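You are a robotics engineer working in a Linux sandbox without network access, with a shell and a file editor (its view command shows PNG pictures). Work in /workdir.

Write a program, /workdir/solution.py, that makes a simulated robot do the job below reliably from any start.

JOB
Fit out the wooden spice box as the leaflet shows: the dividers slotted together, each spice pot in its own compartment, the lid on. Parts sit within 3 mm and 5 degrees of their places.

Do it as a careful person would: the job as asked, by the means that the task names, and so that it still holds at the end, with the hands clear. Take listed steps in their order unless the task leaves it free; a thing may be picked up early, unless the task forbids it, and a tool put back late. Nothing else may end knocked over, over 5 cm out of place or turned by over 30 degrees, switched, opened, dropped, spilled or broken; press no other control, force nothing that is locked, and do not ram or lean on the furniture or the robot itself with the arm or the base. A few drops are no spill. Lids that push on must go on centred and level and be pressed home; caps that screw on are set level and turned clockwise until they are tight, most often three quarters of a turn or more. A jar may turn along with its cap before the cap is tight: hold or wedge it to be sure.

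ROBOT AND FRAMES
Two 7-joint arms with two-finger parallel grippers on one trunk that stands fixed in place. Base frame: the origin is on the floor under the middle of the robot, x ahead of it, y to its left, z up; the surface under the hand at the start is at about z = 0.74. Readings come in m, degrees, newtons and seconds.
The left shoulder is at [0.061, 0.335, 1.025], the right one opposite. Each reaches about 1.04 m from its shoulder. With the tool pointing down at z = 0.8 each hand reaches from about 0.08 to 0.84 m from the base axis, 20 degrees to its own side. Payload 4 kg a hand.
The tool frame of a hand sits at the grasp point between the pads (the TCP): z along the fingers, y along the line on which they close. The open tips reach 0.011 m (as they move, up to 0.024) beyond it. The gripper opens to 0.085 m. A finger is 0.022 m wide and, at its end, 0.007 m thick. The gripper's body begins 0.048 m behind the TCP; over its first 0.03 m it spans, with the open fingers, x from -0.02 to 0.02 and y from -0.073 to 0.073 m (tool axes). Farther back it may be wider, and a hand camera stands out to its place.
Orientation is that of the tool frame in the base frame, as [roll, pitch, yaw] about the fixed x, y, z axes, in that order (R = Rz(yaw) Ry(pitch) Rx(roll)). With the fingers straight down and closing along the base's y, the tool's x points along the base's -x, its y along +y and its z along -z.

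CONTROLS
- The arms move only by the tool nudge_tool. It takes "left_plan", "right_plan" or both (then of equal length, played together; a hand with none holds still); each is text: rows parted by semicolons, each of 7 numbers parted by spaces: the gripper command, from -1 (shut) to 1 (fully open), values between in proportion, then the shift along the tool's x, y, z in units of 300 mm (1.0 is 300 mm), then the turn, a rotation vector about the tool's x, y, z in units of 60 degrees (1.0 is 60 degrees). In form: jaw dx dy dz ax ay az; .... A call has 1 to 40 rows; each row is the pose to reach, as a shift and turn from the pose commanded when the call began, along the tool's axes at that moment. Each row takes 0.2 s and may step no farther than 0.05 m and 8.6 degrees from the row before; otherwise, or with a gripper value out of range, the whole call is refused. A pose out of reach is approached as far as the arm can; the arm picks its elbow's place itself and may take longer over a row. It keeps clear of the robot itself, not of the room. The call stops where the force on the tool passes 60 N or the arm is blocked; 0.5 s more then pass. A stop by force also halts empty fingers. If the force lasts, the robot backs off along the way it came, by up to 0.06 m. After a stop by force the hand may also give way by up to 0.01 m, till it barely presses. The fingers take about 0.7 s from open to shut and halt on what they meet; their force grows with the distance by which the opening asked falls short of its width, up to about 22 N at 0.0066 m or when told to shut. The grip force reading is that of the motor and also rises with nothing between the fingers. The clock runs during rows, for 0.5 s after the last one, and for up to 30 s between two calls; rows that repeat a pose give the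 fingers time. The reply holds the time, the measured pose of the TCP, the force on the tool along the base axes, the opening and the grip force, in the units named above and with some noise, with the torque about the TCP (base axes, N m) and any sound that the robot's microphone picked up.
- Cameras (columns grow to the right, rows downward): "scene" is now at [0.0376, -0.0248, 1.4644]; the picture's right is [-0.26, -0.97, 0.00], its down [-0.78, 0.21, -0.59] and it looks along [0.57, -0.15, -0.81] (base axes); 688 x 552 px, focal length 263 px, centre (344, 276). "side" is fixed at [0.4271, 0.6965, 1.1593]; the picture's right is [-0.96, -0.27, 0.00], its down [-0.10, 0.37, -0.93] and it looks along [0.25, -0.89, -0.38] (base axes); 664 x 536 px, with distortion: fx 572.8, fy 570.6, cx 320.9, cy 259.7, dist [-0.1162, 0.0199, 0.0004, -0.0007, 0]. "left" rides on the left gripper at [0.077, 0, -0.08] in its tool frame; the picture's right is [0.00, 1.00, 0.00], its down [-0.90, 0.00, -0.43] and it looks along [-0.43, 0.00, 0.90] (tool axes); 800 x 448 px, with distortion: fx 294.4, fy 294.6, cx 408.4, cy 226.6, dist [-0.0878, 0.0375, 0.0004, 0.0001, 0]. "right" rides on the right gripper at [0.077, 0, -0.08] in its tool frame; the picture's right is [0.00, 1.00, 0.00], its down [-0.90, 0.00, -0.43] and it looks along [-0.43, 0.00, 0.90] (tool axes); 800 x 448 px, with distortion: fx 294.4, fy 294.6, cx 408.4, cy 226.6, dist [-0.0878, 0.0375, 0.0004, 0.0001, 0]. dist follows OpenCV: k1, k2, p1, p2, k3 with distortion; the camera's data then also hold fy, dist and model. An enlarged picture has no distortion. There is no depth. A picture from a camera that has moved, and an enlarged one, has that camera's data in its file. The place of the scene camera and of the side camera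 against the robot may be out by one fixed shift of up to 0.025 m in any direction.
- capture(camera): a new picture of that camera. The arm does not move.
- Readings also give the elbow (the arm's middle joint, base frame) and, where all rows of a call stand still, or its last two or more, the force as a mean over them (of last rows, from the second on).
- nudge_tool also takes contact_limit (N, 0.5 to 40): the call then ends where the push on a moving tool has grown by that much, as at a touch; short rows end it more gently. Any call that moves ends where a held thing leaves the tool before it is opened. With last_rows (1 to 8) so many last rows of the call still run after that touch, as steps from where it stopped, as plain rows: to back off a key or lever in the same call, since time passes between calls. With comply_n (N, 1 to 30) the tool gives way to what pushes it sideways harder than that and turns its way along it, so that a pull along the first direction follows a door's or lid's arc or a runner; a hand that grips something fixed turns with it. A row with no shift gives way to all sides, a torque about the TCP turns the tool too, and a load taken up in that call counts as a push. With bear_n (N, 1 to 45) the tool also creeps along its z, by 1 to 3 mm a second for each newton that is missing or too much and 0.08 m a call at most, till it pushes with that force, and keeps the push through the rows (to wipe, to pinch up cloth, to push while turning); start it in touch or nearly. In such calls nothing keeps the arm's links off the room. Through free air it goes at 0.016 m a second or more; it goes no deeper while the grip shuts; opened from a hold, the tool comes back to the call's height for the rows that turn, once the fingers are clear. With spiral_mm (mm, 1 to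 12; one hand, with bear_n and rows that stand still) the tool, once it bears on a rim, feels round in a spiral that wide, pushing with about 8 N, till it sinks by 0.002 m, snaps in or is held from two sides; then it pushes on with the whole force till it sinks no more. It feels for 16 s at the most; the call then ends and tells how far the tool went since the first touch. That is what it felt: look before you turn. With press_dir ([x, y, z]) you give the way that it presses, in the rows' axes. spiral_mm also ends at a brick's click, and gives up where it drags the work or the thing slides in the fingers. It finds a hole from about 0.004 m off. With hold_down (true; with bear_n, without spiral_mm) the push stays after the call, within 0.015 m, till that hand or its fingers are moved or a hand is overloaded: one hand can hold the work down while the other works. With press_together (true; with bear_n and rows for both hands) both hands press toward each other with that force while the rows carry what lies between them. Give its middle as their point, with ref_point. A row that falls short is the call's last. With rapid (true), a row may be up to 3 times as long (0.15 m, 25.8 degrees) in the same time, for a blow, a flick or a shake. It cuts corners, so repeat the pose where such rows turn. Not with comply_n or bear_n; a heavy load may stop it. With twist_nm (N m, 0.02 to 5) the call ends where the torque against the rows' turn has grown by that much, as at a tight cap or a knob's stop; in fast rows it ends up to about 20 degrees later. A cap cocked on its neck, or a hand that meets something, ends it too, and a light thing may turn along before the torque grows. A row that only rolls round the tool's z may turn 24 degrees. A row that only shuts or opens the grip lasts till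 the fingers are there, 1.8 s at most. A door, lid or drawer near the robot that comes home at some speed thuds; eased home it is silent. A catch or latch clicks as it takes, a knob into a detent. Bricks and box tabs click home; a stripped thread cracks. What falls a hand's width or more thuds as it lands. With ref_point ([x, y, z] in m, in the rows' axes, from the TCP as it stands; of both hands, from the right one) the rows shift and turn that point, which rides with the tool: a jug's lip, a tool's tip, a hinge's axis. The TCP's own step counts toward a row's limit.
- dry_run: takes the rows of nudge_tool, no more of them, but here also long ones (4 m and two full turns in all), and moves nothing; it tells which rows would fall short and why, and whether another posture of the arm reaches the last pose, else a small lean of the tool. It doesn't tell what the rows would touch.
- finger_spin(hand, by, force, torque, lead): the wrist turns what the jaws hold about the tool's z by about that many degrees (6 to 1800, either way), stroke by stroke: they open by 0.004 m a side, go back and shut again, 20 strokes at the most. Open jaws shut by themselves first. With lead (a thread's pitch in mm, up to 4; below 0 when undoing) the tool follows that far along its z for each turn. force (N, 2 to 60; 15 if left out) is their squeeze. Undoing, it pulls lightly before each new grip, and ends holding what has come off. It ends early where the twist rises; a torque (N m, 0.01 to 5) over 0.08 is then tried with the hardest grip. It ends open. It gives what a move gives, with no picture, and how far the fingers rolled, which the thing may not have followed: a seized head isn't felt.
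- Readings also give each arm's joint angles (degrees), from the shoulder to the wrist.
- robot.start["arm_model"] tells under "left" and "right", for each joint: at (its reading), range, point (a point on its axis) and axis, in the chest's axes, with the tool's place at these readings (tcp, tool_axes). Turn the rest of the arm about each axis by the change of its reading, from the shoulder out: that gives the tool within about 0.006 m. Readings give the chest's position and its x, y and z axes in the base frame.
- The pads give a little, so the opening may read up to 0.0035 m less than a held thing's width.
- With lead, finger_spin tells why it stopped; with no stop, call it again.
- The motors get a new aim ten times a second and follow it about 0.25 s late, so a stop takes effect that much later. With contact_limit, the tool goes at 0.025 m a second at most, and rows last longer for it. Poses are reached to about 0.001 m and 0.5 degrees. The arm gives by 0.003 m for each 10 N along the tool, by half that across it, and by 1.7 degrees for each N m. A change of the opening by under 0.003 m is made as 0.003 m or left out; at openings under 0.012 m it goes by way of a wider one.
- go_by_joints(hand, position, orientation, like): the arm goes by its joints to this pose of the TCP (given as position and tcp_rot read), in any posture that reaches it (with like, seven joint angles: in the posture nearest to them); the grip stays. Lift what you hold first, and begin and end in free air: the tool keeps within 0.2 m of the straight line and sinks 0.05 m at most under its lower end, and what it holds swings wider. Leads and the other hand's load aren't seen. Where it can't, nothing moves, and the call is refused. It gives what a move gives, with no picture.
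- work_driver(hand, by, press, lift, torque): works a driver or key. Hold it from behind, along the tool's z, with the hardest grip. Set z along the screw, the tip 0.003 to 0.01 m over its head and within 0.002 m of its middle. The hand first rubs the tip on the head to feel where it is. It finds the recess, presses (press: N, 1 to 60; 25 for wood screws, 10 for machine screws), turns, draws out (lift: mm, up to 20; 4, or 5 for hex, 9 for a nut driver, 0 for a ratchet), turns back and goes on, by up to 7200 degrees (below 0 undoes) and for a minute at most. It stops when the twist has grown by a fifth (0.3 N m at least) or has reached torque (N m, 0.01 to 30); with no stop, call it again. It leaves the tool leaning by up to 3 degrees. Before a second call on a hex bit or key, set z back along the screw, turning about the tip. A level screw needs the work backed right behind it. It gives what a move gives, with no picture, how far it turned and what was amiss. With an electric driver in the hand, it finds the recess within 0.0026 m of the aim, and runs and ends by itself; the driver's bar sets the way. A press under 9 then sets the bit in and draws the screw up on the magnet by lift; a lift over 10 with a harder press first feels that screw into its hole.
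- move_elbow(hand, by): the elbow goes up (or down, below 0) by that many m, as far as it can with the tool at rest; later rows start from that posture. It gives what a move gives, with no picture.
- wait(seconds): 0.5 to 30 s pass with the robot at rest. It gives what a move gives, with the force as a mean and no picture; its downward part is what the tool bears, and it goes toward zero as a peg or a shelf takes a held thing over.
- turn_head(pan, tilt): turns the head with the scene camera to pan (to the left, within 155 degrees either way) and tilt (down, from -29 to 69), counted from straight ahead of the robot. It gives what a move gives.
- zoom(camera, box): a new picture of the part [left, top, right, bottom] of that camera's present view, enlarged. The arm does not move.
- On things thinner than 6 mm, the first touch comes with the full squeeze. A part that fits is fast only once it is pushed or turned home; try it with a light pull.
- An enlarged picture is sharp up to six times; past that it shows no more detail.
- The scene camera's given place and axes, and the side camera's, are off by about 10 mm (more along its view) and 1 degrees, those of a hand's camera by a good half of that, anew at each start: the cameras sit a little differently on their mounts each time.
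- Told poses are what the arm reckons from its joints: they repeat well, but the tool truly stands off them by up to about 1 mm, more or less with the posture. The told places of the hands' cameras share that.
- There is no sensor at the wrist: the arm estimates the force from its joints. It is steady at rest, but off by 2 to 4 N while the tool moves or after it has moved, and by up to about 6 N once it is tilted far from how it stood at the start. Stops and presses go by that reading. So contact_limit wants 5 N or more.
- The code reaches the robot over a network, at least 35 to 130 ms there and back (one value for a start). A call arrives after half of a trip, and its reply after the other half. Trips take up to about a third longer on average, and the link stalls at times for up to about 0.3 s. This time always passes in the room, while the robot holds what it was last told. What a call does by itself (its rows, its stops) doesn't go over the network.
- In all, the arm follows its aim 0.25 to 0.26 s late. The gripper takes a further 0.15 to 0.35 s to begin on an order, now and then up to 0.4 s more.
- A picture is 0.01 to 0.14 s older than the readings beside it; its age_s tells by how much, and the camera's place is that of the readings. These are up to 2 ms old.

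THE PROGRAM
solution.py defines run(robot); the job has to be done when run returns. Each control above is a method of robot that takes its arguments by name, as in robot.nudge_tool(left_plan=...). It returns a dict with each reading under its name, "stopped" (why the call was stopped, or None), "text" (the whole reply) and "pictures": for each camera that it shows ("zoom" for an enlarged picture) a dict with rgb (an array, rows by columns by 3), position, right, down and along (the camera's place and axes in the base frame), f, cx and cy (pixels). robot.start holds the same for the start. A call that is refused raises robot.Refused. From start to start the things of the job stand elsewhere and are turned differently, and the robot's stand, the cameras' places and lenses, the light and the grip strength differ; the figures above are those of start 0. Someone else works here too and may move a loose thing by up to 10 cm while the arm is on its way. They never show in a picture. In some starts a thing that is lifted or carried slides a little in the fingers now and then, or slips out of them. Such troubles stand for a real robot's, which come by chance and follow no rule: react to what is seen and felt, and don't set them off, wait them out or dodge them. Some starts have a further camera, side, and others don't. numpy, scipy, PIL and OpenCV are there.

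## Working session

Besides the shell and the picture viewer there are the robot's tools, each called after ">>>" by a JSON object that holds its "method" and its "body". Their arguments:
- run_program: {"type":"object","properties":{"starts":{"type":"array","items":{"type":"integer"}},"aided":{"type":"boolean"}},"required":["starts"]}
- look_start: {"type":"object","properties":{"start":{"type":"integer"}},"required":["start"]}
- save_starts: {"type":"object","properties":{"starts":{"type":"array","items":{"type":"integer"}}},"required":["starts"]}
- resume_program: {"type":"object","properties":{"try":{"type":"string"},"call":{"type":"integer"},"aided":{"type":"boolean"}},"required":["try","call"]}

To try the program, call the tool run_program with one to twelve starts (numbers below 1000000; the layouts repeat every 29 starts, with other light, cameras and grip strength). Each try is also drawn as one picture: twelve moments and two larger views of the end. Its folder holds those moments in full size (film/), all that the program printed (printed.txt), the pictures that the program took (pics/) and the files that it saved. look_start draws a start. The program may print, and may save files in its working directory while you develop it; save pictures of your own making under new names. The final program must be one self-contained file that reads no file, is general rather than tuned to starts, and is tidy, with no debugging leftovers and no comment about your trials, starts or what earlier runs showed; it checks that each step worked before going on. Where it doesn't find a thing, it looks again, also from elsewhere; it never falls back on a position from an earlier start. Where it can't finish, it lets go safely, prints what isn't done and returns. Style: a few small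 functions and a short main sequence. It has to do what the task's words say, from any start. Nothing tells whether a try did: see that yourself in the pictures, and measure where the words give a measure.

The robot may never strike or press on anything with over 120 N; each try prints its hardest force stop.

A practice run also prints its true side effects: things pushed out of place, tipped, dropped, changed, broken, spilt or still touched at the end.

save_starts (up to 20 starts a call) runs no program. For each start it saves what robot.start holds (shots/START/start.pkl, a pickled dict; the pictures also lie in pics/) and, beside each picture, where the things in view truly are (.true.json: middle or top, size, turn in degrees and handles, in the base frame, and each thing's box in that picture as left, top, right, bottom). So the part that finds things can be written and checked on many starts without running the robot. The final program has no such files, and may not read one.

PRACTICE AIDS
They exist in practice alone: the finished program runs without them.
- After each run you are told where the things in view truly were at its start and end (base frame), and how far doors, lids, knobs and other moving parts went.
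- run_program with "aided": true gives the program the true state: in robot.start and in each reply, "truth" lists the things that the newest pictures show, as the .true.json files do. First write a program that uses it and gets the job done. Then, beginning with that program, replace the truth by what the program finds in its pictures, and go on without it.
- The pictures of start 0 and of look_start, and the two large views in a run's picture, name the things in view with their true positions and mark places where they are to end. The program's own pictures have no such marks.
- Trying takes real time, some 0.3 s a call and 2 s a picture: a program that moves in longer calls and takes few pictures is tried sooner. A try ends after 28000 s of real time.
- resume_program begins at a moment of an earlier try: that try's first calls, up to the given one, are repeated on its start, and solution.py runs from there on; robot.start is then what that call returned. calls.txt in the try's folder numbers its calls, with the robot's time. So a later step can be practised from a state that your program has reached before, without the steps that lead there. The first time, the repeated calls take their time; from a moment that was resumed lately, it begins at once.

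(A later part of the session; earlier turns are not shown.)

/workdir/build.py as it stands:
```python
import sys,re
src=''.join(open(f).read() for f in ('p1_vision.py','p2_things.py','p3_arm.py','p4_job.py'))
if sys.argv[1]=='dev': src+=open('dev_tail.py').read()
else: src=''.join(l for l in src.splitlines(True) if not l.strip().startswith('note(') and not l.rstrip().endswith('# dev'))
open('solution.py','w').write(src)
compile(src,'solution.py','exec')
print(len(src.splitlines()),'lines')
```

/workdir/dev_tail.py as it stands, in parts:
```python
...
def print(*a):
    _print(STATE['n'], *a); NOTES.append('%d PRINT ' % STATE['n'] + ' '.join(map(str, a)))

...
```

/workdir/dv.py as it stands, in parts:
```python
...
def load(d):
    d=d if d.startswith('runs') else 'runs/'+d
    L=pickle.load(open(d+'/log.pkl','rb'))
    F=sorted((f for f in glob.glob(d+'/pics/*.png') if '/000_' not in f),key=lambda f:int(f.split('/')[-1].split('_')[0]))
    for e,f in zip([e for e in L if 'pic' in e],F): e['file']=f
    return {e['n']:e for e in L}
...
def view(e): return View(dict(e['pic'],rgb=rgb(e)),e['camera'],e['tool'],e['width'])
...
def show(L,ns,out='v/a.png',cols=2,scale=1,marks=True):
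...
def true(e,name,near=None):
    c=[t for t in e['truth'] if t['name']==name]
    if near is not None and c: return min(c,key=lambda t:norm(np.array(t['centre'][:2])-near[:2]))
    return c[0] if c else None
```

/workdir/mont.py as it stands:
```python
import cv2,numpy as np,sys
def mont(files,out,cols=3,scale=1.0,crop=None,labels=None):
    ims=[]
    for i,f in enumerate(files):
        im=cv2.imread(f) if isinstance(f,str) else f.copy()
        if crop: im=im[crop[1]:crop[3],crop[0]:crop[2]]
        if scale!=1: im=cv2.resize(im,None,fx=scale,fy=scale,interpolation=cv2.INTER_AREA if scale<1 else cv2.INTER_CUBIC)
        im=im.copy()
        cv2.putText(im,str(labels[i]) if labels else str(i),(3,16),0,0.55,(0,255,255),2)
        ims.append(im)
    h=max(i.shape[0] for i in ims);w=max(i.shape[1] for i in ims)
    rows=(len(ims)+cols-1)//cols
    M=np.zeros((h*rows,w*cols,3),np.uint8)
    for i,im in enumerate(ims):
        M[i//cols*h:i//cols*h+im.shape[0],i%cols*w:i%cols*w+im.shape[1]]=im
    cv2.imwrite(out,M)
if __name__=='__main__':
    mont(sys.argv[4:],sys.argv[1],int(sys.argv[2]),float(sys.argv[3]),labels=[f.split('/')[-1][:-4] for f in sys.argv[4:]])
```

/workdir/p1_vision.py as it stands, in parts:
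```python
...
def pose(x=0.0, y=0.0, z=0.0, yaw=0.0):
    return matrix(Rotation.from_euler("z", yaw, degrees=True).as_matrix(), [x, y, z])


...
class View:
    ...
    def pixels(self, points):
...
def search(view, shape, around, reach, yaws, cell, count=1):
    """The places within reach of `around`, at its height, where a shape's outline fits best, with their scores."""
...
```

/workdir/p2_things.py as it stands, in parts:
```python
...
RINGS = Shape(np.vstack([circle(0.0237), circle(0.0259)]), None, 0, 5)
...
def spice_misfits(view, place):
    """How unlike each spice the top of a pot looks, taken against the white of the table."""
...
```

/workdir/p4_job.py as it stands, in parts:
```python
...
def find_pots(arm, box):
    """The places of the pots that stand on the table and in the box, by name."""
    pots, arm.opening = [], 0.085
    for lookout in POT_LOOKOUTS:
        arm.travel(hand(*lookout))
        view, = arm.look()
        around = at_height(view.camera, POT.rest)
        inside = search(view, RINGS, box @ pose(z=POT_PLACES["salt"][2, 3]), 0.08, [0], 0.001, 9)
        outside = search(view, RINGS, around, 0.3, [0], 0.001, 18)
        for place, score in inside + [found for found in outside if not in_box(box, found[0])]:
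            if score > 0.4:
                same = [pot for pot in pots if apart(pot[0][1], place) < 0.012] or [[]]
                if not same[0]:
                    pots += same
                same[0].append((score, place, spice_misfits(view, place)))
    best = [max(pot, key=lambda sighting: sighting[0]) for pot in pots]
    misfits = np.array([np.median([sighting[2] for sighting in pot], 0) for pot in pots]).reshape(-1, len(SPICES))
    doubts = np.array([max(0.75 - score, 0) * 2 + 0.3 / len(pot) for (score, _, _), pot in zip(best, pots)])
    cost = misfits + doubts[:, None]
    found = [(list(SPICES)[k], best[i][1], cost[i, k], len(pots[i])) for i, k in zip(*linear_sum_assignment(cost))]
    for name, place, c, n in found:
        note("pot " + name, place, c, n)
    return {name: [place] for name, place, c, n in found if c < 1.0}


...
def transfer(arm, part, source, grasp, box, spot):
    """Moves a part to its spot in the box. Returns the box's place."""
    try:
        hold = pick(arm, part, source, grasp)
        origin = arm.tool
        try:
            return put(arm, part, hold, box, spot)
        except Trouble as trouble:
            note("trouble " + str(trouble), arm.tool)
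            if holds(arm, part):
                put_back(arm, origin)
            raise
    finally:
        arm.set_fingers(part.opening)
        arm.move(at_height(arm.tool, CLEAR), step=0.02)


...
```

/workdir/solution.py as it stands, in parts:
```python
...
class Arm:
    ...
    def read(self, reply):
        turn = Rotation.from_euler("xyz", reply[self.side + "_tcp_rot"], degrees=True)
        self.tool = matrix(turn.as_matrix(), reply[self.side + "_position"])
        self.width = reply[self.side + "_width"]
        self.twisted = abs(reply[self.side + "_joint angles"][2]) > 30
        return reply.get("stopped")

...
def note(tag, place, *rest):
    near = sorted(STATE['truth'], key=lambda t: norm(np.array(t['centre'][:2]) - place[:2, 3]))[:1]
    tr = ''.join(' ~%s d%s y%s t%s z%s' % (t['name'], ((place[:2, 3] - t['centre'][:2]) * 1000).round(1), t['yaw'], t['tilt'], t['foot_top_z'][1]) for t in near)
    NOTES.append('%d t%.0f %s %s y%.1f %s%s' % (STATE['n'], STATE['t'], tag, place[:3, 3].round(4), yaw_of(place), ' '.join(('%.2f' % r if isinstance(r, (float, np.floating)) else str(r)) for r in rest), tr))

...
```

```bash
cd /workdir && grep -n "pot \|PRINT" runs/014_start8/notes.txt | sed 's/  */ /g' | cut -c1-150 | head -90
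```

```text
72:147 PRINT divider with its slots down: it slid in the fingers
90:193 t252 pot cumin [ 0.7453 -0.1553 0.7767] y0.0 0.15 3 ~cumin pot d[0.3 0.7] y-154.0 t0 z0.791
91:193 t252 pot rock salt [ 0.7471 -0.2421 0.7767] y0.0 0.14 3 ~rock salt pot d[-2.9 -0.1] y111.0 t0 z0.791
92:193 t252 pot chilli [ 0.9161 -0.3211 0.7767] y0.0 0.31 2 ~chilli pot d[1.1 0.9] y-93.0 t0 z0.791
93:193 t252 pot mace [ 0.471 -0.2363 0.7767] y0.0 0.24 4 ~mace pot d[ 2. -2.3] y-118.0 t0 z0.791
94:193 t252 pot mustard [ 0.6354 -0.1388 0.7767] y0.0 0.14 5 ~mustard pot d[ 1.4 -0.8] y-73.0 t0 z0.791
95:193 t252 pot coriander [0.4734 0.0682 0.7767] y0.0 0.22 2 ~coriander pot d[-0.6 1.2] y-59.0 t0 z0.791
96:193 t252 pot salt [ 0.6337 -0.3324 0.7767] y0.0 0.10 4 ~salt pot d[0.7 0.6] y-125.0 t0 z0.791
97:193 t252 pot turmeric [ 0.4037 -0.0984 0.7767] y0.0 1.06 1 ~turmeric pot d[-2.3 -0.4] y159.0 t0 z0.791
98:193 t252 pot cardamom [ 0.7291 -0.3321 0.7767] y0.0 0.20 2 ~cardamom pot d[ 2.1 -0.1] y-1.0 t0 z0.791
99:193 PRINT turmeric: it is not to be seen
100:205 t266 pot cumin [ 0.7444 -0.1558 0.7767] y0.0 0.16 3 ~cumin pot d[-0.6 0.2] y-154.0 t0 z0.791
101:205 t266 pot rock salt [ 0.7474 -0.2417 0.7767] y0.0 0.14 3 ~rock salt pot d[-2.6 0.3] y111.0 t0 z0.791
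102:205 t266 pot chilli [ 0.9164 -0.3207 0.7767] y0.0 0.31 2 ~chilli pot d[1.4 1.3] y-93.0 t0 z0.791
103:205 t266 pot mace [ 0.4686 -0.2339 0.7767] y0.0 0.23 4 ~mace pot d[-0.4 0.1] y-118.0 t0 z0.791
104:205 t266 pot mustard [ 0.635 -0.1384 0.7767] y0.0 0.14 5 ~mustard pot d[ 1. -0.4] y-73.0 t0 z0.791
105:205 t266 pot coriander [0.474 0.0676 0.7767] y0.0 0.22 2 ~coriander pot d[0. 0.6] y-59.0 t0 z0.791
106:205 t266 pot salt [ 0.6343 -0.3326 0.7767] y0.0 0.10 4 ~salt pot d[1.3 0.4] y-125.0 t0 z0.791
107:205 t266 pot turmeric [ 0.4033 -0.0986 0.7767] y0.0 1.05 1 ~turmeric pot d[-2.7 -0.6] y159.0 t0 z0.791
108:205 t266 pot cardamom [ 0.7294 -0.3327 0.7767] y0.0 0.20 2 ~cardamom pot d[ 2.4 -0.7] y-1.0 t0 z0.791
109:205 PRINT turmeric: it is not to be seen
110:217 t280 pot cumin [ 0.7445 -0.1562 0.7767] y0.0 0.16 3 ~cumin pot d[-0.5 -0.2] y-154.0 t0 z0.791
111:217 t280 pot rock salt [ 0.7499 -0.2412 0.7767] y0.0 0.14 3 ~rock salt pot d[-0.1 0.8] y111.0 t0 z0.791
112:217 t280 pot chilli [ 0.9159 -0.3212 0.7767] y0.0 0.30 2 ~chilli pot d[0.9 0.8] y-93.0 t0 z0.791
113:217 t280 pot mace [ 0.4711 -0.2361 0.7767] y0.0 0.24 4 ~mace pot d[ 2.1 -2.1] y-118.0 t0 z0.791
114:217 t280 pot mustard [ 0.6354 -0.1387 0.7767] y0.0 0.15 5 ~mustard pot d[ 1.4 -0.7] y-73.0 t0 z0.791
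115:217 t280 pot coriander [0.4734 0.0683 0.7767] y0.0 0.22 2 ~coriander pot d[-0.6 1.3] y-59.0 t0 z0.791
116:217 t280 pot salt [ 0.6343 -0.3326 0.7767] y0.0 0.10 4 ~salt pot d[1.3 0.4] y-125.0 t0 z0.791
117:217 t280 pot turmeric [ 0.4043 -0.0996 0.7767] y0.0 1.03 1 ~turmeric pot d[-1.7 -1.6] y159.0 t0 z0.791
118:217 t280 pot cardamom [ 0.7289 -0.3322 0.7767] y0.0 0.22 2 ~cardamom pot d[ 1.9 -0.2] y-1.0 t0 z0.791
119:217 PRINT turmeric: it is not to be seen
120:229 t293 pot cumin [ 0.7452 -0.1554 0.7767] y0.0 0.16 3 ~cumin pot d[0.2 0.6] y-154.0 t0 z0.791
121:229 t293 pot chilli [ 0.9156 -0.321 0.7767] y0.0 0.31 2 ~chilli pot d[0.6 1. ] y-93.0 t0 z0.791
122:229 t293 pot rock salt [ 0.7476 -0.242 0.7767] y0.0 0.14 3 ~rock salt pot d[-2.4 -0. ] y111.0 t0 z0.791
123:229 t293 pot mace [ 0.4711 -0.2363 0.7767] y0.0 0.24 4 ~mace pot d[ 2.1 -2.3] y-118.0 t0 z0.791
124:229 t293 pot mustard [ 0.6346 -0.1386 0.7767] y0.0 0.16 4 ~mustard pot d[ 0.6 -0.6] y-73.0 t0 z0.791
125:229 t293 pot coriander [0.4736 0.0674 0.7767] y0.0 0.22 2 ~coriander pot d[-0.4 0.4] y-59.0 t0 z0.791
126:229 t293 pot salt [ 0.6338 -0.3322 0.7767] y0.0 0.10 4 ~salt pot d[0.8 0.8] y-125.0 t0 z0.791
127:229 t293 pot turmeric [ 0.4038 -0.0992 0.7767] y0.0 1.03 1 ~turmeric pot d[-2.2 -1.2] y159.0 t0 z0.791
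128:229 t293 pot cardamom [ 0.7286 -0.332 0.7767] y0.0 0.20 2 ~cardamom pot d[ 1.6 -0. ] y-1.0 t0 z0.791
129:229 PRINT turmeric: it is not to be seen
130:241 t307 pot cumin [ 0.7449 -0.1559 0.7767] y0.0 0.16 3 ~cumin pot d[-0.1 0.1] y-154.0 t0 z0.791
131:241 t307 pot chilli [ 0.9157 -0.3206 0.7767] y0.0 0.31 2 ~chilli pot d[0.7 1.4] y-93.0 t0 z0.791
132:241 t307 pot rock salt [ 0.7497 -0.2416 0.7767] y0.0 0.14 3 ~rock salt pot d[-0.3 0.4] y111.0 t0 z0.791
133:241 t307 pot mustard [ 0.6352 -0.1384 0.7767] y0.0 0.14 5 ~mustard pot d[ 1.2 -0.4] y-73.0 t0 z0.791
134:241 t307 pot mace [ 0.4711 -0.2358 0.7767] y0.0 0.24 4 ~mace pot d[ 2.1 -1.8] y-118.0 t0 z0.791
135:241 t307 pot coriander [0.4742 0.0676 0.7767] y0.0 0.22 2 ~coriander pot d[0.2 0.6] y-59.0 t0 z0.791
136:241 t307 pot salt [ 0.6337 -0.3327 0.7767] y0.0 0.10 4 ~salt pot d[0.7 0.3] y-125.0 t0 z0.791
137:241 t307 pot turmeric [ 0.4037 -0.0987 0.7767] y0.0 1.01 1 ~turmeric pot d[-2.3 -0.7] y159.0 t0 z0.791
138:241 t307 pot cardamom [ 0.7287 -0.3336 0.7767] y0.0 0.20 2 ~cardamom pot d[ 1.7 -1.6] y-1.0 t0 z0.791
139:241 PRINT turmeric: it is not to be seen
140:253 t321 pot cumin [ 0.7445 -0.1553 0.7767] y0.0 0.15 3 ~cumin pot d[-0.5 0.7] y-154.0 t0 z0.791
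141:253 t321 pot rock salt [ 0.7473 -0.242 0.7767] y0.0 0.14 3 ~rock salt pot d[-2.7 -0. ] y111.0 t0 z0.791
142:253 t321 pot chilli [ 0.9163 -0.321 0.7767] y0.0 0.31 2 ~chilli pot d[1.3 1. ] y-93.0 t0 z0.791
143:253 t321 pot mace [ 0.4685 -0.2333 0.7767] y0.0 0.24 4 ~mace pot d[-0.5 0.7] y-118.0 t0 z0.791
144:253 t321 pot mustard [ 0.6351 -0.1386 0.7767] y0.0 0.14 5 ~mustard pot d[ 1.1 -0.6] y-73.0 t0 z0.791
145:253 t321 pot coriander [0.4711 0.0664 0.7767] y0.0 0.23 2 ~coriander pot d[-2.9 -0.6] y-59.0 t0 z0.791
146:253 t321 pot salt [ 0.6337 -0.3324 0.7767] y0.0 0.10 4 ~salt pot d[0.7 0.6] y-125.0 t0 z0.791
147:253 t321 pot turmeric [ 0.4037 -0.0994 0.7767] y0.0 1.05 1 ~turmeric pot d[-2.3 -1.4] y159.0 t0 z0.791
148:253 t321 pot cardamom [ 0.7283 -0.334 0.7767] y0.0 0.20 2 ~cardamom pot d[ 1.3 -2. ] y-1.0 t0 z0.791
149:253 PRINT turmeric: it is not to be seen
150:267 t341 pot cumin [ 0.7445 -0.1562 0.7767] y0.0 0.16 3 ~cumin pot d[-0.5 -0.2] y-154.0 t0 z0.791
151:267 t341 pot chilli [ 0.9156 -0.3207 0.7767] y0.0 0.31 2 ~chilli pot d[0.6 1.3] y-93.0 t0 z0.791
152:267 t341 pot rock salt [ 0.7476 -0.2427 0.7767] y0.0 0.14 3 ~rock salt pot d[-2.4 -0.7] y111.0 t0 z0.791
153:267 t341 pot mace [ 0.4712 -0.236 0.7767] y0.0 0.24 4 ~mace pot d[ 2.2 -2. ] y-118.0 t0 z0.791
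154:267 t341 pot mustard [ 0.6352 -0.1385 0.7767] y0.0 0.15 5 ~mustard pot d[ 1.2 -0.5] y-73.0 t0 z0.791
155:267 t341 pot coriander [0.4742 0.0675 0.7767] y0.0 0.22 2 ~coriander pot d[0.2 0.5] y-59.0 t0 z0.791
156:267 t341 pot salt [ 0.6343 -0.3321 0.7767] y0.0 0.10 4 ~salt pot d[1.3 0.9] y-125.0 t0 z0.791
157:267 t341 pot turmeric [ 0.4033 -0.0981 0.7767] y0.0 0.99 1 ~turmeric pot d[-2.7 -0.1] y159.0 t0 z0.791
158:267 t341 pot cardamom [ 0.7286 -0.3327 0.7767] y0.0 0.20 2 ~cardamom pot d[ 1.6 -0.7] y-1.0 t0 z0.791
159:269 t345 m inspect RINGS [ 0.4059 -0.0973 0.7767] y0.0 0.95 0.99 [2.6 0.83 0. ] ~turmeric pot d[-0.1 0.7] y159.0 t0 z0.791
160:271 t347 m pick RINGS [ 0.4055 -0.0975 0.7767] y0.0 0.45 0.84 [-0.39 -0.27 0. ] ~turmeric pot d[-0.5 0.5] y159.0 t0 z0.791
161:273 t348 m pick RINGS [ 0.4055 -0.0973 0.7767] y0.0 0.44 0.82 [0.04 0.22 0. ] ~turmeric pot d[-0.5 0.7] y159.0 t0 z0.791
163:279 t359 entry [0.7235 0.0863 0.8488] y8.5 [-0.3 -0.4 25.8 -0. -0. 2.4] ~turmeric pot d[-0.5 1.3] y167.0 t1 z0.876
164:280 t363 seat [0.7242 0.0866 0.7855] y8.5 [ 0.5 -0.2 -0.7 3.2 -7. 2.2] ~turmeric pot d[0.2 1.6] y167.0 t1 z0.876
165:284 t368 m inspect RINGS [0.7242 0.0877 0.7863] y8.4 0.88 0.71 [0.46 1.02 0. ] ~turmeric pot d[0.2 0.7] y168.0 t0 z0.8
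166:284 t368 DONE turmeric [0.7242 0.0877 0.7863] y8.4 [0.5 1. 0. ] ~turmeric pot d[0.2 0.7] y168.0 t0 z0.8
167:287 t373 m inspect RINGS [ 0.9147 -0.322 0.7767] y0.0 0.86 0.63 [-0.92 -1.33 0. ] ~chilli pot d[-0.3 0. ] y-93.0 t0 z0.791
168:289 t375 m pick RINGS [ 0.9148 -0.3223 0.7767] y0.0 0.41 0.90 [ 0.08 -0.33 0. ] ~chilli pot d[-0.2 -0.3] y-93.0 t0 z0.791
169:292 t378 m pick RINGS [ 0.9145 -0.3221 0.7767] y0.0 0.41 1.00 [-0.28 0.25 0. ] ~chilli pot d[-0.5 -0.1] y-93.0 t0 z0.791
171:299 t390 entry [0.7215 0.021 0.8478] y13.3 [-0. 0.4 25.1 2.9 -0.5 -1.4] ~chilli pot d[-0.5 0. ] y-79.0 t0 z0.876
172:300 t394 seat [0.7222 0.021 0.7855] y13.3 [ 0.6 0.2 -0.5 2.3 -4. -1.4] ~chilli pot d[0.2 0. ] y-79.0 t0 z0.876
173:304 t400 m inspect RINGS [0.7222 0.0207 0.786 ] y13.4 0.87 0.70 [ 0.62 -0.07 0. ] ~chilli pot d[ 0.2 -0.3] y-79.0 t0 z0.8
174:304 t400 DONE chilli [0.7222 0.0207 0.786 ] y13.4 [ 0.6 -0.1 0. ] ~chilli pot d[ 0.2 -0.3] y-79.0 t0 z0.8
175:306 t402 m inspect RINGS [0.474 0.0672 0.7767] y0.0 0.82 0.79 [-0.12 -0.31 0. ] ~coriander pot d[0. 0.2] y-59.0 t0 z0.791
176:308 t404 m pick RINGS [0.4736 0.0674 0.7767] y0.0 0.43 0.91 [-0.42 0.14 0. ] ~coriander pot d[-0.4 0.4] y-59.0 t0 z0.791
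177:310 t405 m pick RINGS [0.4737 0.0674 0.7767] y0.0 0.43 0.88 [0.1 0.05 0. ] ~coriander pot d[-0.3 0.4] y-59.0 t0 z0.791
179:318 t418 entry [ 0.7197 -0.0452 0.8484] y-11.5 [-0.3 0.1 25.7 1.2 -3.3 -1.9] ~coriander pot d[-1.3 0.8] y-71.0 t0 z0.873
180:319 t422 seat [ 0.7202 -0.0456 0.7857] y-11.5 [ 0.1 -0.3 -0.3 2.4 -6.6 -1.9] ~coriander pot d[-0.8 0.4] y-71.0 t0 z0.873
181:323 t427 m inspect RINGS [ 0.7205 -0.0455 0.786 ] y-11.4 0.87 0.62 [ 0.4 -0.22 0. ] ~coriander pot d[0.5 0.5] y-71.0 t0 z0.8
```

```bash
cd /workdir && python3 -c "
from dv import *
L=load('014_start8')
ns=[n for n in L if 181<=n<=193 and 'pic' in L[n]]
print(ns)
show(L,ns,'v/a.png',2,1)
tp=[t for t in L[ns[1]]['truth'] if 'turm' in t['name']]
print(tp)
P=pose(0.406,-0.098,0.7767)
for n in ns:
    v=view(L[n]); 
    (p,s),=search(v,RINGS,P,0.01,[0],0.001)
    try: m=spice_misfits(v,p).round(2)
    except Exception as e: m=e
    print(n,v.pixels(P[:3,3]),s,p[:2,3],m)
"
```

```text
[183, 185, 187, 189, 191, 193]
[{'name': 'turmeric pot', 'centre': [0.406, -0.098, 0.765], 'size': [0.053, 0.053, 0.051], 'yaw': 159.0, 'tilt': 0, 'foot_top_z': [0.74, 0.791]}]
183 [411.96515424 478.69645556] 0.0 [ 0.396 -0.108] [nan nan nan nan nan nan nan nan nan]
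185 [477.05387695 276.08099672] 0.37466052 [ 0.406 -0.097] [0.53 0.78 0.41 0.47 0.78 0.65 0.43 0.73 0.4 ]
187 [336.21523472 251.89242515] 0.6902615 [ 0.404 -0.099] [0.65 0.81 0.28 0.51 0.62 0.7  0.45 0.59 0.46]
189 [234.1736462  336.31344236] 0.0 [ 0.396 -0.108] [nan nan nan nan nan nan nan nan nan]
191 [309.28890564 425.02473035] 0.0 [ 0.396 -0.108] [nan nan nan nan nan nan nan nan nan]
193 [336.77846411 591.29161225] 0.0 [ 0.396 -0.108] [nan nan nan nan nan nan nan nan nan]<string>:282: RuntimeWarning: Mean of empty slice.
numpy/_core/_methods.py:136: RuntimeWarning: invalid value encountered in divide
  ret = um.true_divide(
```

View /workdir/v/a.png

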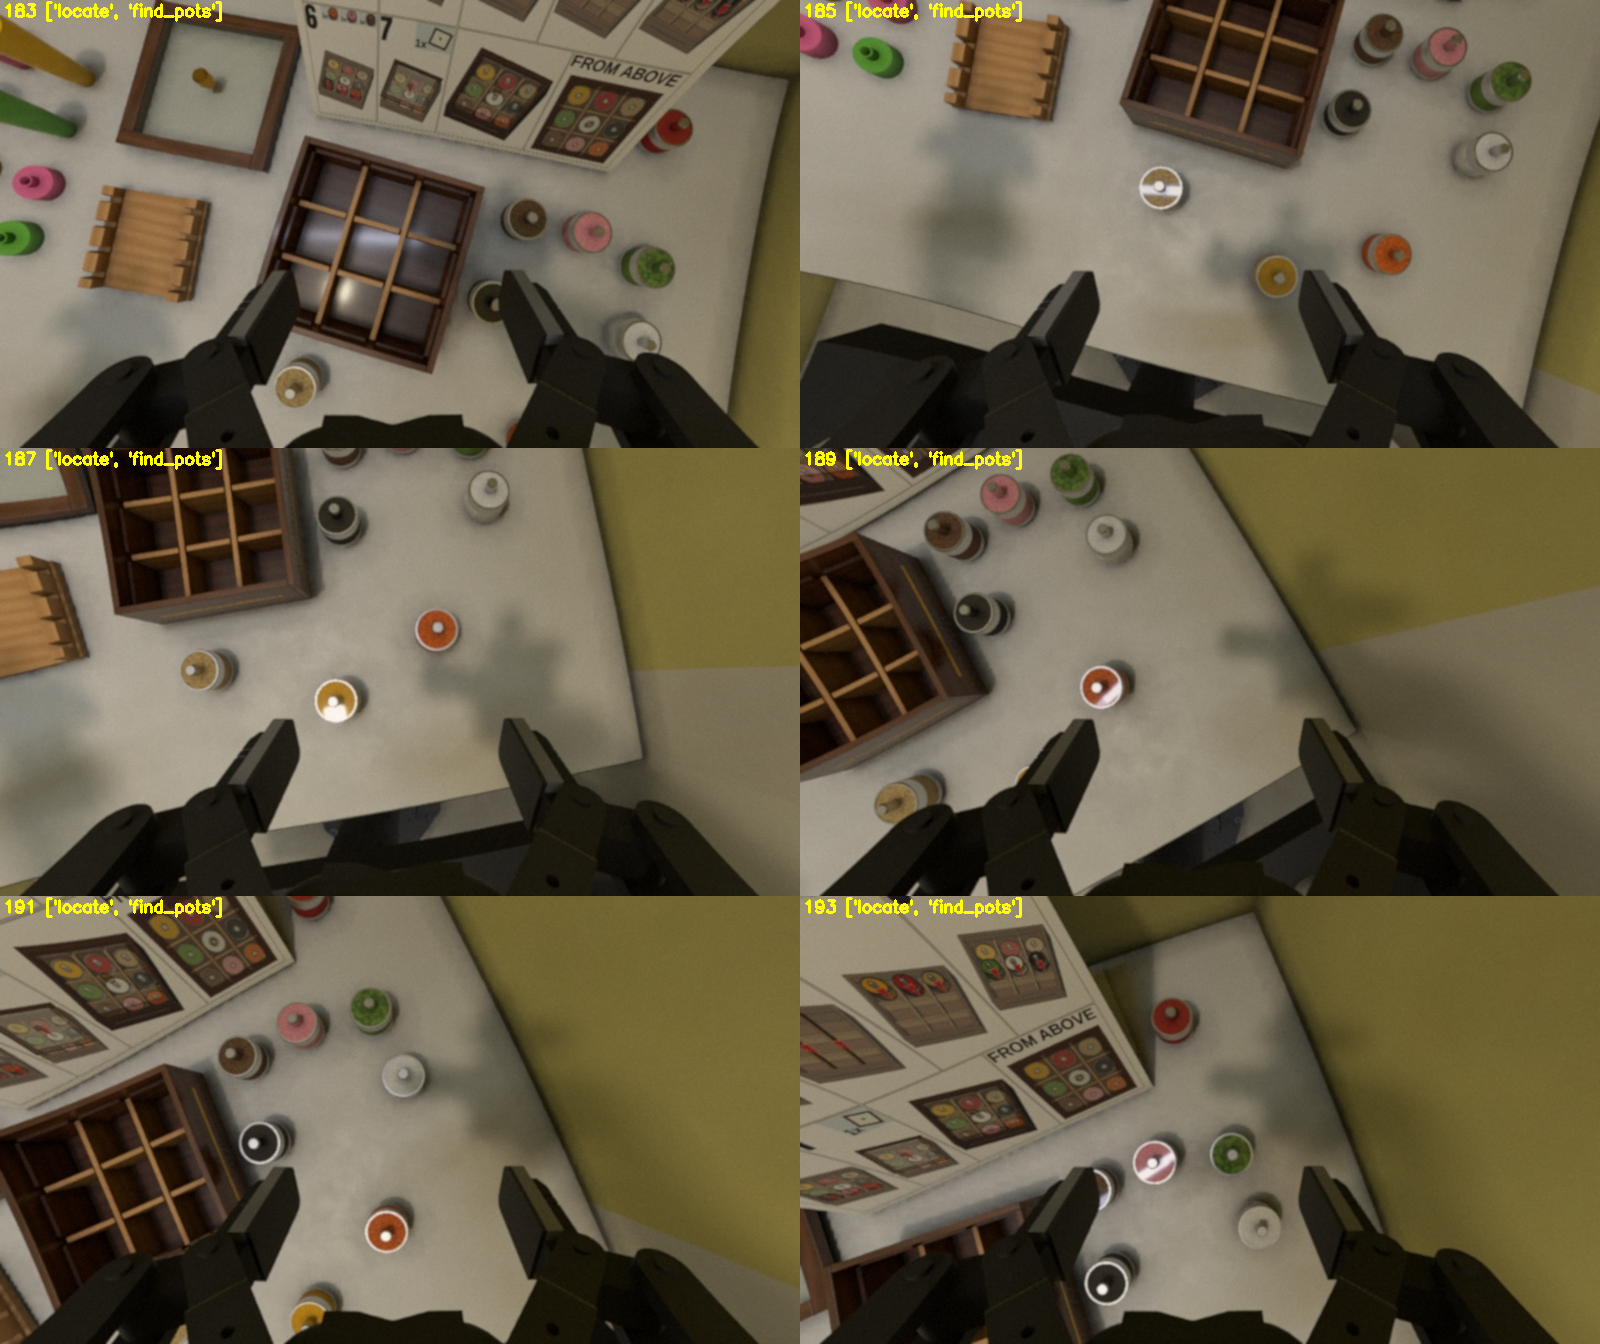

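```bash
cd /workdir && python3 - <<'E'
s=open('p4_job.py').read()
s=s.replace('''    for name, place, c, n in found:
        note("pot " + name, place, c, n)
    return {name: [place] for name, place, c, n in found if c < 1.0}
''','''    for name, place, c, n in found: note("pot " + name, place, c, n)  # dev
    return {name: [place] for name, place, c, n in found if c < 1.2}
''')
s=s.replace('''        except Trouble as trouble:
            note("trouble " + str(trouble), arm.tool)
''','''        except Trouble:
            note("trouble " + str(sys.exc_info()[1]), arm.tool)
''')
open('p4_job.py','w').write(s)
E
python3 build.py final && grep -n "note\|# dev" solution.py; python3 -m pyflakes solution.py 2>&1 | head
```

```text
746 lines
python3.13: No module named pyflakes
```

>>> {"method": "run_program", "body": {"starts": [39,41,42,47]}}

```text
start 39: the program ran to its end; ended at 585 s after 426 calls; force stops 0; side effects: none; picture: runs/015_start39/film.png
truly, at the start (base frame, m): spice box middle [0.613, -0.019, 0.774], turned -86.0 degrees; slotted divider middle [0.495, 0.227, 0.77], turned -99.0 degrees; slotted divider middle [0.528, 0.222, 0.77], turned -99.0 degrees; slotted divider middle [0.562, 0.217, 0.77], turned -99.0 degrees; slotted divider middle [0.596, 0.212, 0.77], turned -99.0 degrees; turmeric pot middle [0.304, -0.223, 0.765], turned -48.0 degrees; chilli pot middle [0.622, -0.343, 0.765], turned -170.0 degrees; coriander pot middle [0.544, -0.237, 0.765], turned -154.0 degrees; cardamom pot middle [0.77, -0.463, 0.765], turned 10.0 degrees; salt pot middle [0.683, -0.214, 0.765], turned 31.0 degrees; mustard pot middle [0.437, -0.222, 0.765], turned 128.0 degrees; cumin pot middle [0.712, -0.307, 0.765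], turned -105.0 degrees; rock salt pot middle [0.406, -0.074, 0.765], turned 86.0 degrees; mace pot middle [0.557, -0.454, 0.765], turned -85.0 degrees; glazed lid middle [0.767, 0.257, 0.758], turned -88.0 degrees; divider rest middle [0.545, 0.22, 0.752], turned -99.0 degrees
truly, at the end (base frame, m): spice box middle [0.613, -0.019, 0.774], turned -86.0 degrees; slotted divider middle [0.61, 0.013, 0.768], turned 4.0 degrees; slotted divider middle [0.58, -0.022, 0.768], turned -86.0 degrees; slotted divider middle [0.616, -0.053, 0.768], turned 4.0 degrees; slotted divider middle [0.646, -0.017, 0.768], turned -86.0 degrees; turmeric pot middle [0.675, 0.05, 0.774], turned 10.0 degrees; chilli pot middle [0.678, -0.014, 0.774], turned -156.0 degrees; coriander pot middle [0.685, -0.08, 0.774], turned -149.0 degrees; cardamom pot middle [0.608, 0.045, 0.774], turned 49.0 degrees; salt pot middle [0.613, -0.02, 0.774], turned 41.0 degrees; mustard pot middle [0.618, -0.086, 0.774], turned 153.0 degrees; cumin pot middle [0.543, 0.042, 0.774], turned -86.0 degrees; rock salt pot middle [0.548, -0.025, 0.774], turned 90.0 degrees; mace pot middle [0.553, -0.09, 0.774], turned -50.0 degrees; glazed lid middle [0.613, -0.02, 0.82], turned -86.0 degrees; green mould lid middle [0.5, 0.44, 0.75], turned -90.0 degrees
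The spice box is fitted out.

start 41: the program ran to its end; ended at 613 s after 421 calls; force stops 0; side effects: none; picture: runs/015_start41/film.png
truly, at the start (base frame, m): spice box middle [0.519, -0.028, 0.774], turned 89.0 degrees; slotted divider middle [0.458, 0.251, 0.77], turned -113.0 degrees; slotted divider middle [0.489, 0.237, 0.77], turned -113.0 degrees; slotted divider middle [0.52, 0.224, 0.77], turned -113.0 degrees; slotted divider middle [0.552, 0.21, 0.77], turned -113.0 degrees; turmeric pot middle [0.778, -0.414, 0.765], turned 174.0 degrees; chilli pot middle [0.697, -0.374, 0.765], turned -179.0 degrees; coriander pot middle [0.565, -0.478, 0.765], turned 99.0 degrees; cardamom pot middle [0.583, -0.385, 0.765], turned -55.0 degrees; salt pot middle [0.743, -0.264, 0.765], turned 118.0 degrees; mustard pot middle [0.612, -0.236, 0.765], turned 0.0 degrees; cumin pot middle [0.458, -0.37, 0.765], turned -45.0 degrees; rock salt pot middle [0.772, -0.014, 0.765], turned -13.0 degrees; mace pot middle [0.474, -0.275, 0.765], turned -118.0 degrees; glazed lid middle [0.881, 0.261, 0.758], turned 20.0 degrees; divider rest middle [0.505, 0.23, 0.752], turned -113.0 degrees
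truly, at the end (base frame, m): spice box middle [0.519, -0.028, 0.774], turned 89.0 degrees; slotted divider middle [0.52, 0.005, 0.768], turned -1.0 degrees; slotted divider middle [0.486, -0.028, 0.768], turned -90.0 degrees; slotted divider middle [0.519, -0.062, 0.768], turned -1.0 degrees; slotted divider middle [0.552, -0.028, 0.768], turned -90.0 degrees; turmeric pot middle [0.587, 0.036, 0.774], turned -149.0 degrees; chilli pot middle [0.586, -0.029, 0.774], turned -155.0 degrees; coriander pot middle [0.586, -0.094, 0.774], turned 134.0 degrees; cardamom pot middle [0.52, 0.038, 0.774], turned -26.0 degrees; salt pot middle [0.52, -0.028, 0.774], turned 138.0 degrees; mustard pot middle [0.519, -0.095, 0.774], turned 10.0 degrees; cumin pot middle [0.454, 0.038, 0.774], turned 15.0 degrees; rock salt pot middle [0.454, -0.027, 0.774], turned -3.0 degrees; mace pot middle [0.453, -0.094, 0.774], turned -84.0 degrees; glazed lid middle [0.52, -0.029, 0.82], turned 0.0 degrees; divider rest middle [0.504, 0.231, 0.752], turned -113.0 degrees
turmeric: it has moved
The spice box is fitted out.

start 42: the program ran to its end; ended at 733 s after 511 calls; force stops 0; side effects: none; picture: runs/015_start42/film.png
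truly, at the start (base frame, m): spice box middle [0.608, -0.033, 0.774], turned -91.0 degrees; slotted divider middle [0.43, 0.259, 0.77], turned -113.0 degrees; slotted divider middle [0.462, 0.246, 0.77], turned -113.0 degrees; slotted divider middle [0.493, 0.233, 0.77], turned -113.0 degrees; slotted divider middle [0.524, 0.22, 0.77], turned -113.0 degrees; turmeric pot middle [0.654, -0.333, 0.765], turned -85.0 degrees; chilli pot middle [0.675, -0.205, 0.765], turned 45.0 degrees; coriander pot middle [0.358, -0.135, 0.765], turned -132.0 degrees; cardamom pot middle [0.757, -0.431, 0.765], turned -166.0 degrees; salt pot middle [0.463, -0.476, 0.765], turned -40.0 degrees; mustard pot middle [0.497, -0.222, 0.765], turned 158.0 degrees; cumin pot middle [0.33, -0.281, 0.765], turned 141.0 degrees; rock salt pot middle [0.42, 0.0, 0.765], turned -102.0 degrees; mace pot middle [0.546, -0.338, 0.765], turned 23.0 degrees; glazed lid middle [0.768, 0.241, 0.758], turned -67.0 degrees; divider rest middle [0.477, 0.239, 0.752], turned -113.0 degrees
truly, at the end (base frame, m): spice box middle [0.608, -0.033, 0.774], turned -91.0 degrees; slotted divider middle [0.61, 0.0, 0.768], turned -1.0 degrees; slotted divider middle [0.576, -0.033, 0.768], turned -91.0 degrees; slotted divider middle [0.608, -0.066, 0.768], turned -1.0 degrees; slotted divider middle [0.642, -0.034, 0.768], turned -91.0 degrees; turmeric pot middle [0.677, 0.03, 0.774], turned -66.0 degrees; chilli pot middle [0.675, -0.034, 0.774], turned 53.0 degrees; coriander pot middle [0.674, -0.1, 0.774], turned -113.0 degrees; cardamom pot middle [0.609, 0.033, 0.774], turned -133.0 degrees; salt pot middle [0.609, -0.034, 0.774], turned 13.0 degrees; mustard pot middle [0.607, -0.101, 0.774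], turned 162.0 degrees; cumin pot middle [0.544, 0.033, 0.774], turned -150.0 degrees; rock salt pot middle [0.543, -0.032, 0.774], turned -115.0 degrees; mace pot middle [0.541, -0.098, 0.774], turned 42.0 degrees; glazed lid middle [0.609, -0.034, 0.82], turned -91.0 degrees; green mould lid middle [0.5, 0.44, 0.75], turned -90.0 degrees
divider with its slots up: it slid in the fingers
divider with its slots up: it does not go home
divider with its slots up: it slid in the fingers
divider with its slots down: it slid in the fingers
The spice box is fitted out.

start 47: the program ran to its end; ended at 635 s after 463 calls; force stops 0; side effects: none; picture: runs/015_start47/film.png
truly, at the start (base frame, m): spice box middle [0.532, -0.068, 0.774], turned -96.0 degrees; slotted divider middle [0.448, 0.192, 0.77], turned -89.0 degrees; slotted divider middle [0.482, 0.192, 0.77], turned -89.0 degrees; slotted divider middle [0.516, 0.193, 0.77], turned -89.0 degrees; slotted divider middle [0.55, 0.193, 0.77], turned -89.0 degrees; turmeric pot middle [0.629, -0.405, 0.765], turned -164.0 degrees; chilli pot middle [0.751, -0.351, 0.765], turned 89.0 degrees; coriander pot middle [0.702, -0.266, 0.765], turned 45.0 degrees; cardamom pot middle [0.652, -0.502, 0.765], turned -136.0 degrees; salt pot middle [0.57, -0.263, 0.765], turned -153.0 degrees; mustard pot middle [0.706, -0.169, 0.765], turned -161.0 degrees; cumin pot middle [0.429, -0.246, 0.765], turned -140.0 degrees; rock salt pot middle [0.715, -0.01, 0.765], turned -122.0 degrees; mace pot middle [0.432, -0.388, 0.765], turned 74.0 degrees; glazed lid middle [0.783, 0.204, 0.758], turned -105.0 degrees; divider rest middle [0.499, 0.193, 0.752], turned -89.0 degrees
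truly, at the end (base frame, m): spice box middle [0.532, -0.068, 0.774], turned -96.0 degrees; slotted divider middle [0.529, -0.1, 0.768], turned -6.0 degrees; slotted divider middle [0.565, -0.071, 0.768], turned -96.0 degrees; slotted divider middle [0.536, -0.035, 0.768], turned -6.0 degrees; slotted divider middle [0.5, -0.064, 0.768], turned -96.0 degrees; turmeric pot middle [0.605, -0.008, 0.774], turned -135.0 degrees; chilli pot middle [0.598, -0.073, 0.774], turned 103.0 degrees; coriander pot middle [0.592, -0.139, 0.774], turned 54.0 degrees; cardamom pot middle [0.539, -0.002, 0.774], turned -101.0 degrees; salt pot middle [0.532, -0.067, 0.774], turned -139.0 degrees; mustard pot middle [0.525, -0.132, 0.774], turned -153.0 degrees; cumin pot middle [0.474, 0.006, 0.774], turned -96.0 degrees; rock salt pot middle [0.466, -0.061, 0.774], turned -118.0 degrees; mace pot middle [0.46, -0.126, 0.774], turned 133.0 degrees; glazed lid middle [0.532, -0.068, 0.82], turned -96.0 degrees; green mould lid middle [0.5, 0.39, 0.75], turned -90.0 degrees
divider with its slots down: it slid in the fingers
cardamom: it has moved
The spice box is fitted out.
```

```bash
cd /workdir && ls runs/015_start41 shots/12 shots/12/pics; python3 - <<'E'
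import json,glob
for s in range(29):
    f=sorted(glob.glob(f'shots/{s}/pics/*scene*.true.json')+glob.glob(f'shots/{s}/*scene*.true.json'))[0]
    d=json.load(open(f))
    d=d if isinstance(d,list) else d.get('things',d)
    print(s,[ (t['yaw'],t['centre']) for t in d if t['name']=='spice box'])
E
```

```text
runs/015_start41:
calls.txt
film
film.png
pics
printed.txt
solution.py

shots/12:
pics
start.pkl

shots/12/pics:
000_left.json
000_left.png
000_left.true.json
000_right.json
000_right.png
000_right.true.json
000_scene.json
000_scene.png
000_scene.true.json
000_side.json
000_side.png
000_side.true.json
0 [(-87.0, [0.702, -0.076, 0.774])]
1 [(-91.0, [0.663, 0.039, 0.774])]
2 [(-91.0, [0.595, -0.077, 0.774])]
3 [(-90.0, [0.64, 0.02, 0.774])]
4 [(-92.0, [0.532, -0.001, 0.774])]
5 [(-89.0, [0.637, 0.006, 0.774])]
6 [(-90.0, [0.59, -0.03, 0.774])]
7 [(-89.0, [0.593, 0.02, 0.774])]
8 [(-92.0, [0.656, 0.022, 0.774])]
9 [(-95.0, [0.599, 0.016, 0.774])]
10 [(-86.0, [0.613, -0.019, 0.774])]
11 [(-95.0, [0.696, -0.028, 0.774])]
12 [(89.0, [0.519, -0.028, 0.774])]
13 [(-91.0, [0.608, -0.033, 0.774])]
14 [(-90.0, [0.662, 0.044, 0.774])]
15 [(-96.0, [0.67, 0.023, 0.774])]
16 [(-90.0, [0.59, -0.03, 0.774])]
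17 [(-83.0, [0.635, -0.021, 0.774])]
18 [(-96.0, [0.532, -0.068, 0.774])]
19 [(81.0, [0.538, -0.07, 0.774])]
20 [(-90.0, [0.589, -0.026, 0.774])]
21 [(-90.0, [0.69, -0.03, 0.774])]
22 [(-86.0, [0.678, 0.014, 0.774])]
23 [(4.0, [0.565, -0.086, 0.774])]
24 [(-84.0, [0.593, -0.029, 0.774])]
25 [(-90.0, [0.64, 0.02, 0.774])]
26 [(1.0, [0.707, 0.035, 0.774])]
27 [(-90.0, [0.59, 0.02, 0.774])]
28 [(91.0, [0.607, -0.005, 0.774])]
```

>>> {"method": "look_start", "body": {"start": 41}}

```text
time: 0.0
left_position: [0.43, 0.1624, 1.0803]
left_tcp_rot: [-180.0, 0.0, -180.0]
left_wrist_force: [0.0, 0.0, 0.0]
left_torque: [0.0, 0.0, 0.0]
left_width: 0.0852
left_grip_force: 0.0
left_joint angles: [-4.1, 16.9, -38.7, 84.1, 10.5, 82.7, 145.3]
left_elbow: [0.1768, 0.3449, 1.429]
right_position: [0.4091, -0.209, 1.0814]
right_tcp_rot: [179.9, 0.0, -179.9]
right_wrist_force: [0.0, 0.0, 0.0]
right_torque: [0.0, 0.0, 0.0]
right_width: 0.0852
right_grip_force: 0.0
right_joint angles: [-33.3, 21.0, -72.9, 89.7, 20.0, 84.2, 139.5]
right_elbow: [0.1759, -0.4181, 1.42]
chest position: [-0.0001, -0.0001, 1.025]
chest axes: [[1.0, 0.0004, 0.0], [-0.0004, 1.0, 0.0], [0.0, 0.0, 1.0]]
head pan, tilt: [-6.0, 44.0]
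pictures: runs/016_start41/pics/000_scene.png, runs/016_start41/pics/000_right.png, runs/016_start41/pics/000_left.png, runs/016_start41/pics/000_side.png
```

View /workdir/runs/016_start41/pics/000_scene.png

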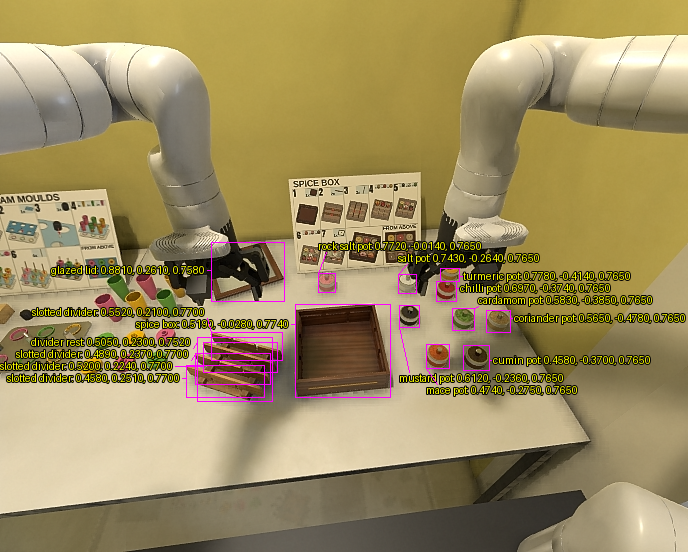

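View /workdir/runs/015_start41/film.png

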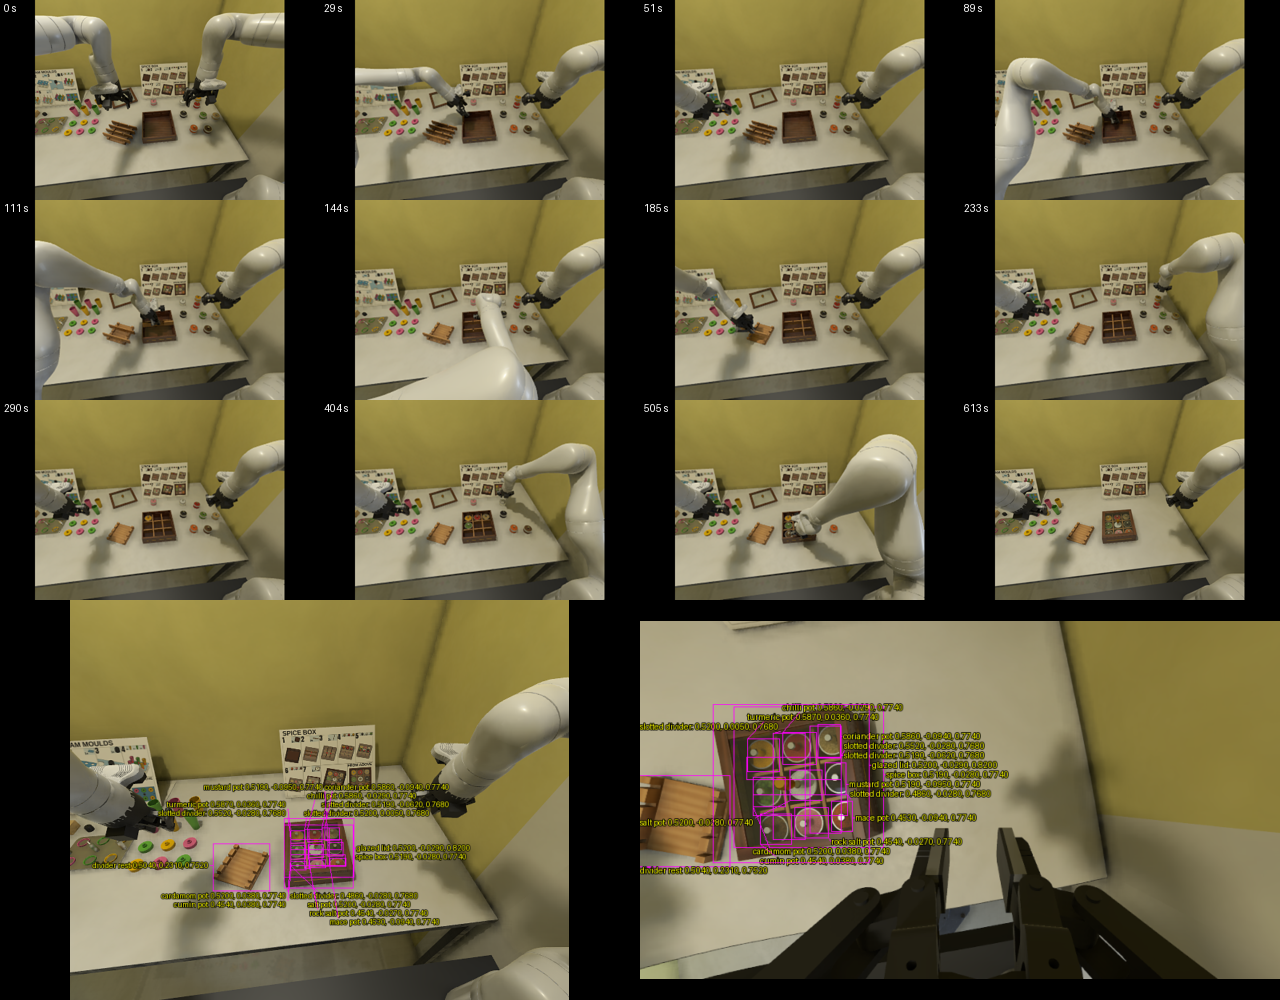

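```bash
cd /workdir && ls v pics | head -80; ls runs | head -100; ls runs/001*/pics | head -30
```

```text
pics:

v:
a.png
b.png
m1.png
m2.png
002_start1
004_start0
005_start0
006_start0
007_start15
007_start17
007_start2
007_start22
007_start23
007_start25
007_start4
007_start9
008_start2
008_start23
009_start2
009_start20
010_start2
011_start1
011_start11
011_start20
011_start5
012_start0
012_start11
012_start14
012_start16
012_start17
012_start20
012_start21
012_start23
012_start26
012_start28
012_start6
012_start8
013_start8
014_start0
014_start16
014_start17
014_start20
014_start21
014_start23
014_start26
014_start28
014_start3
014_start6
014_start7
014_start8
015_start39
015_start41
015_start42
015_start47
016_start41ls: cannot access 'runs/001*/pics': No such file or directory
```

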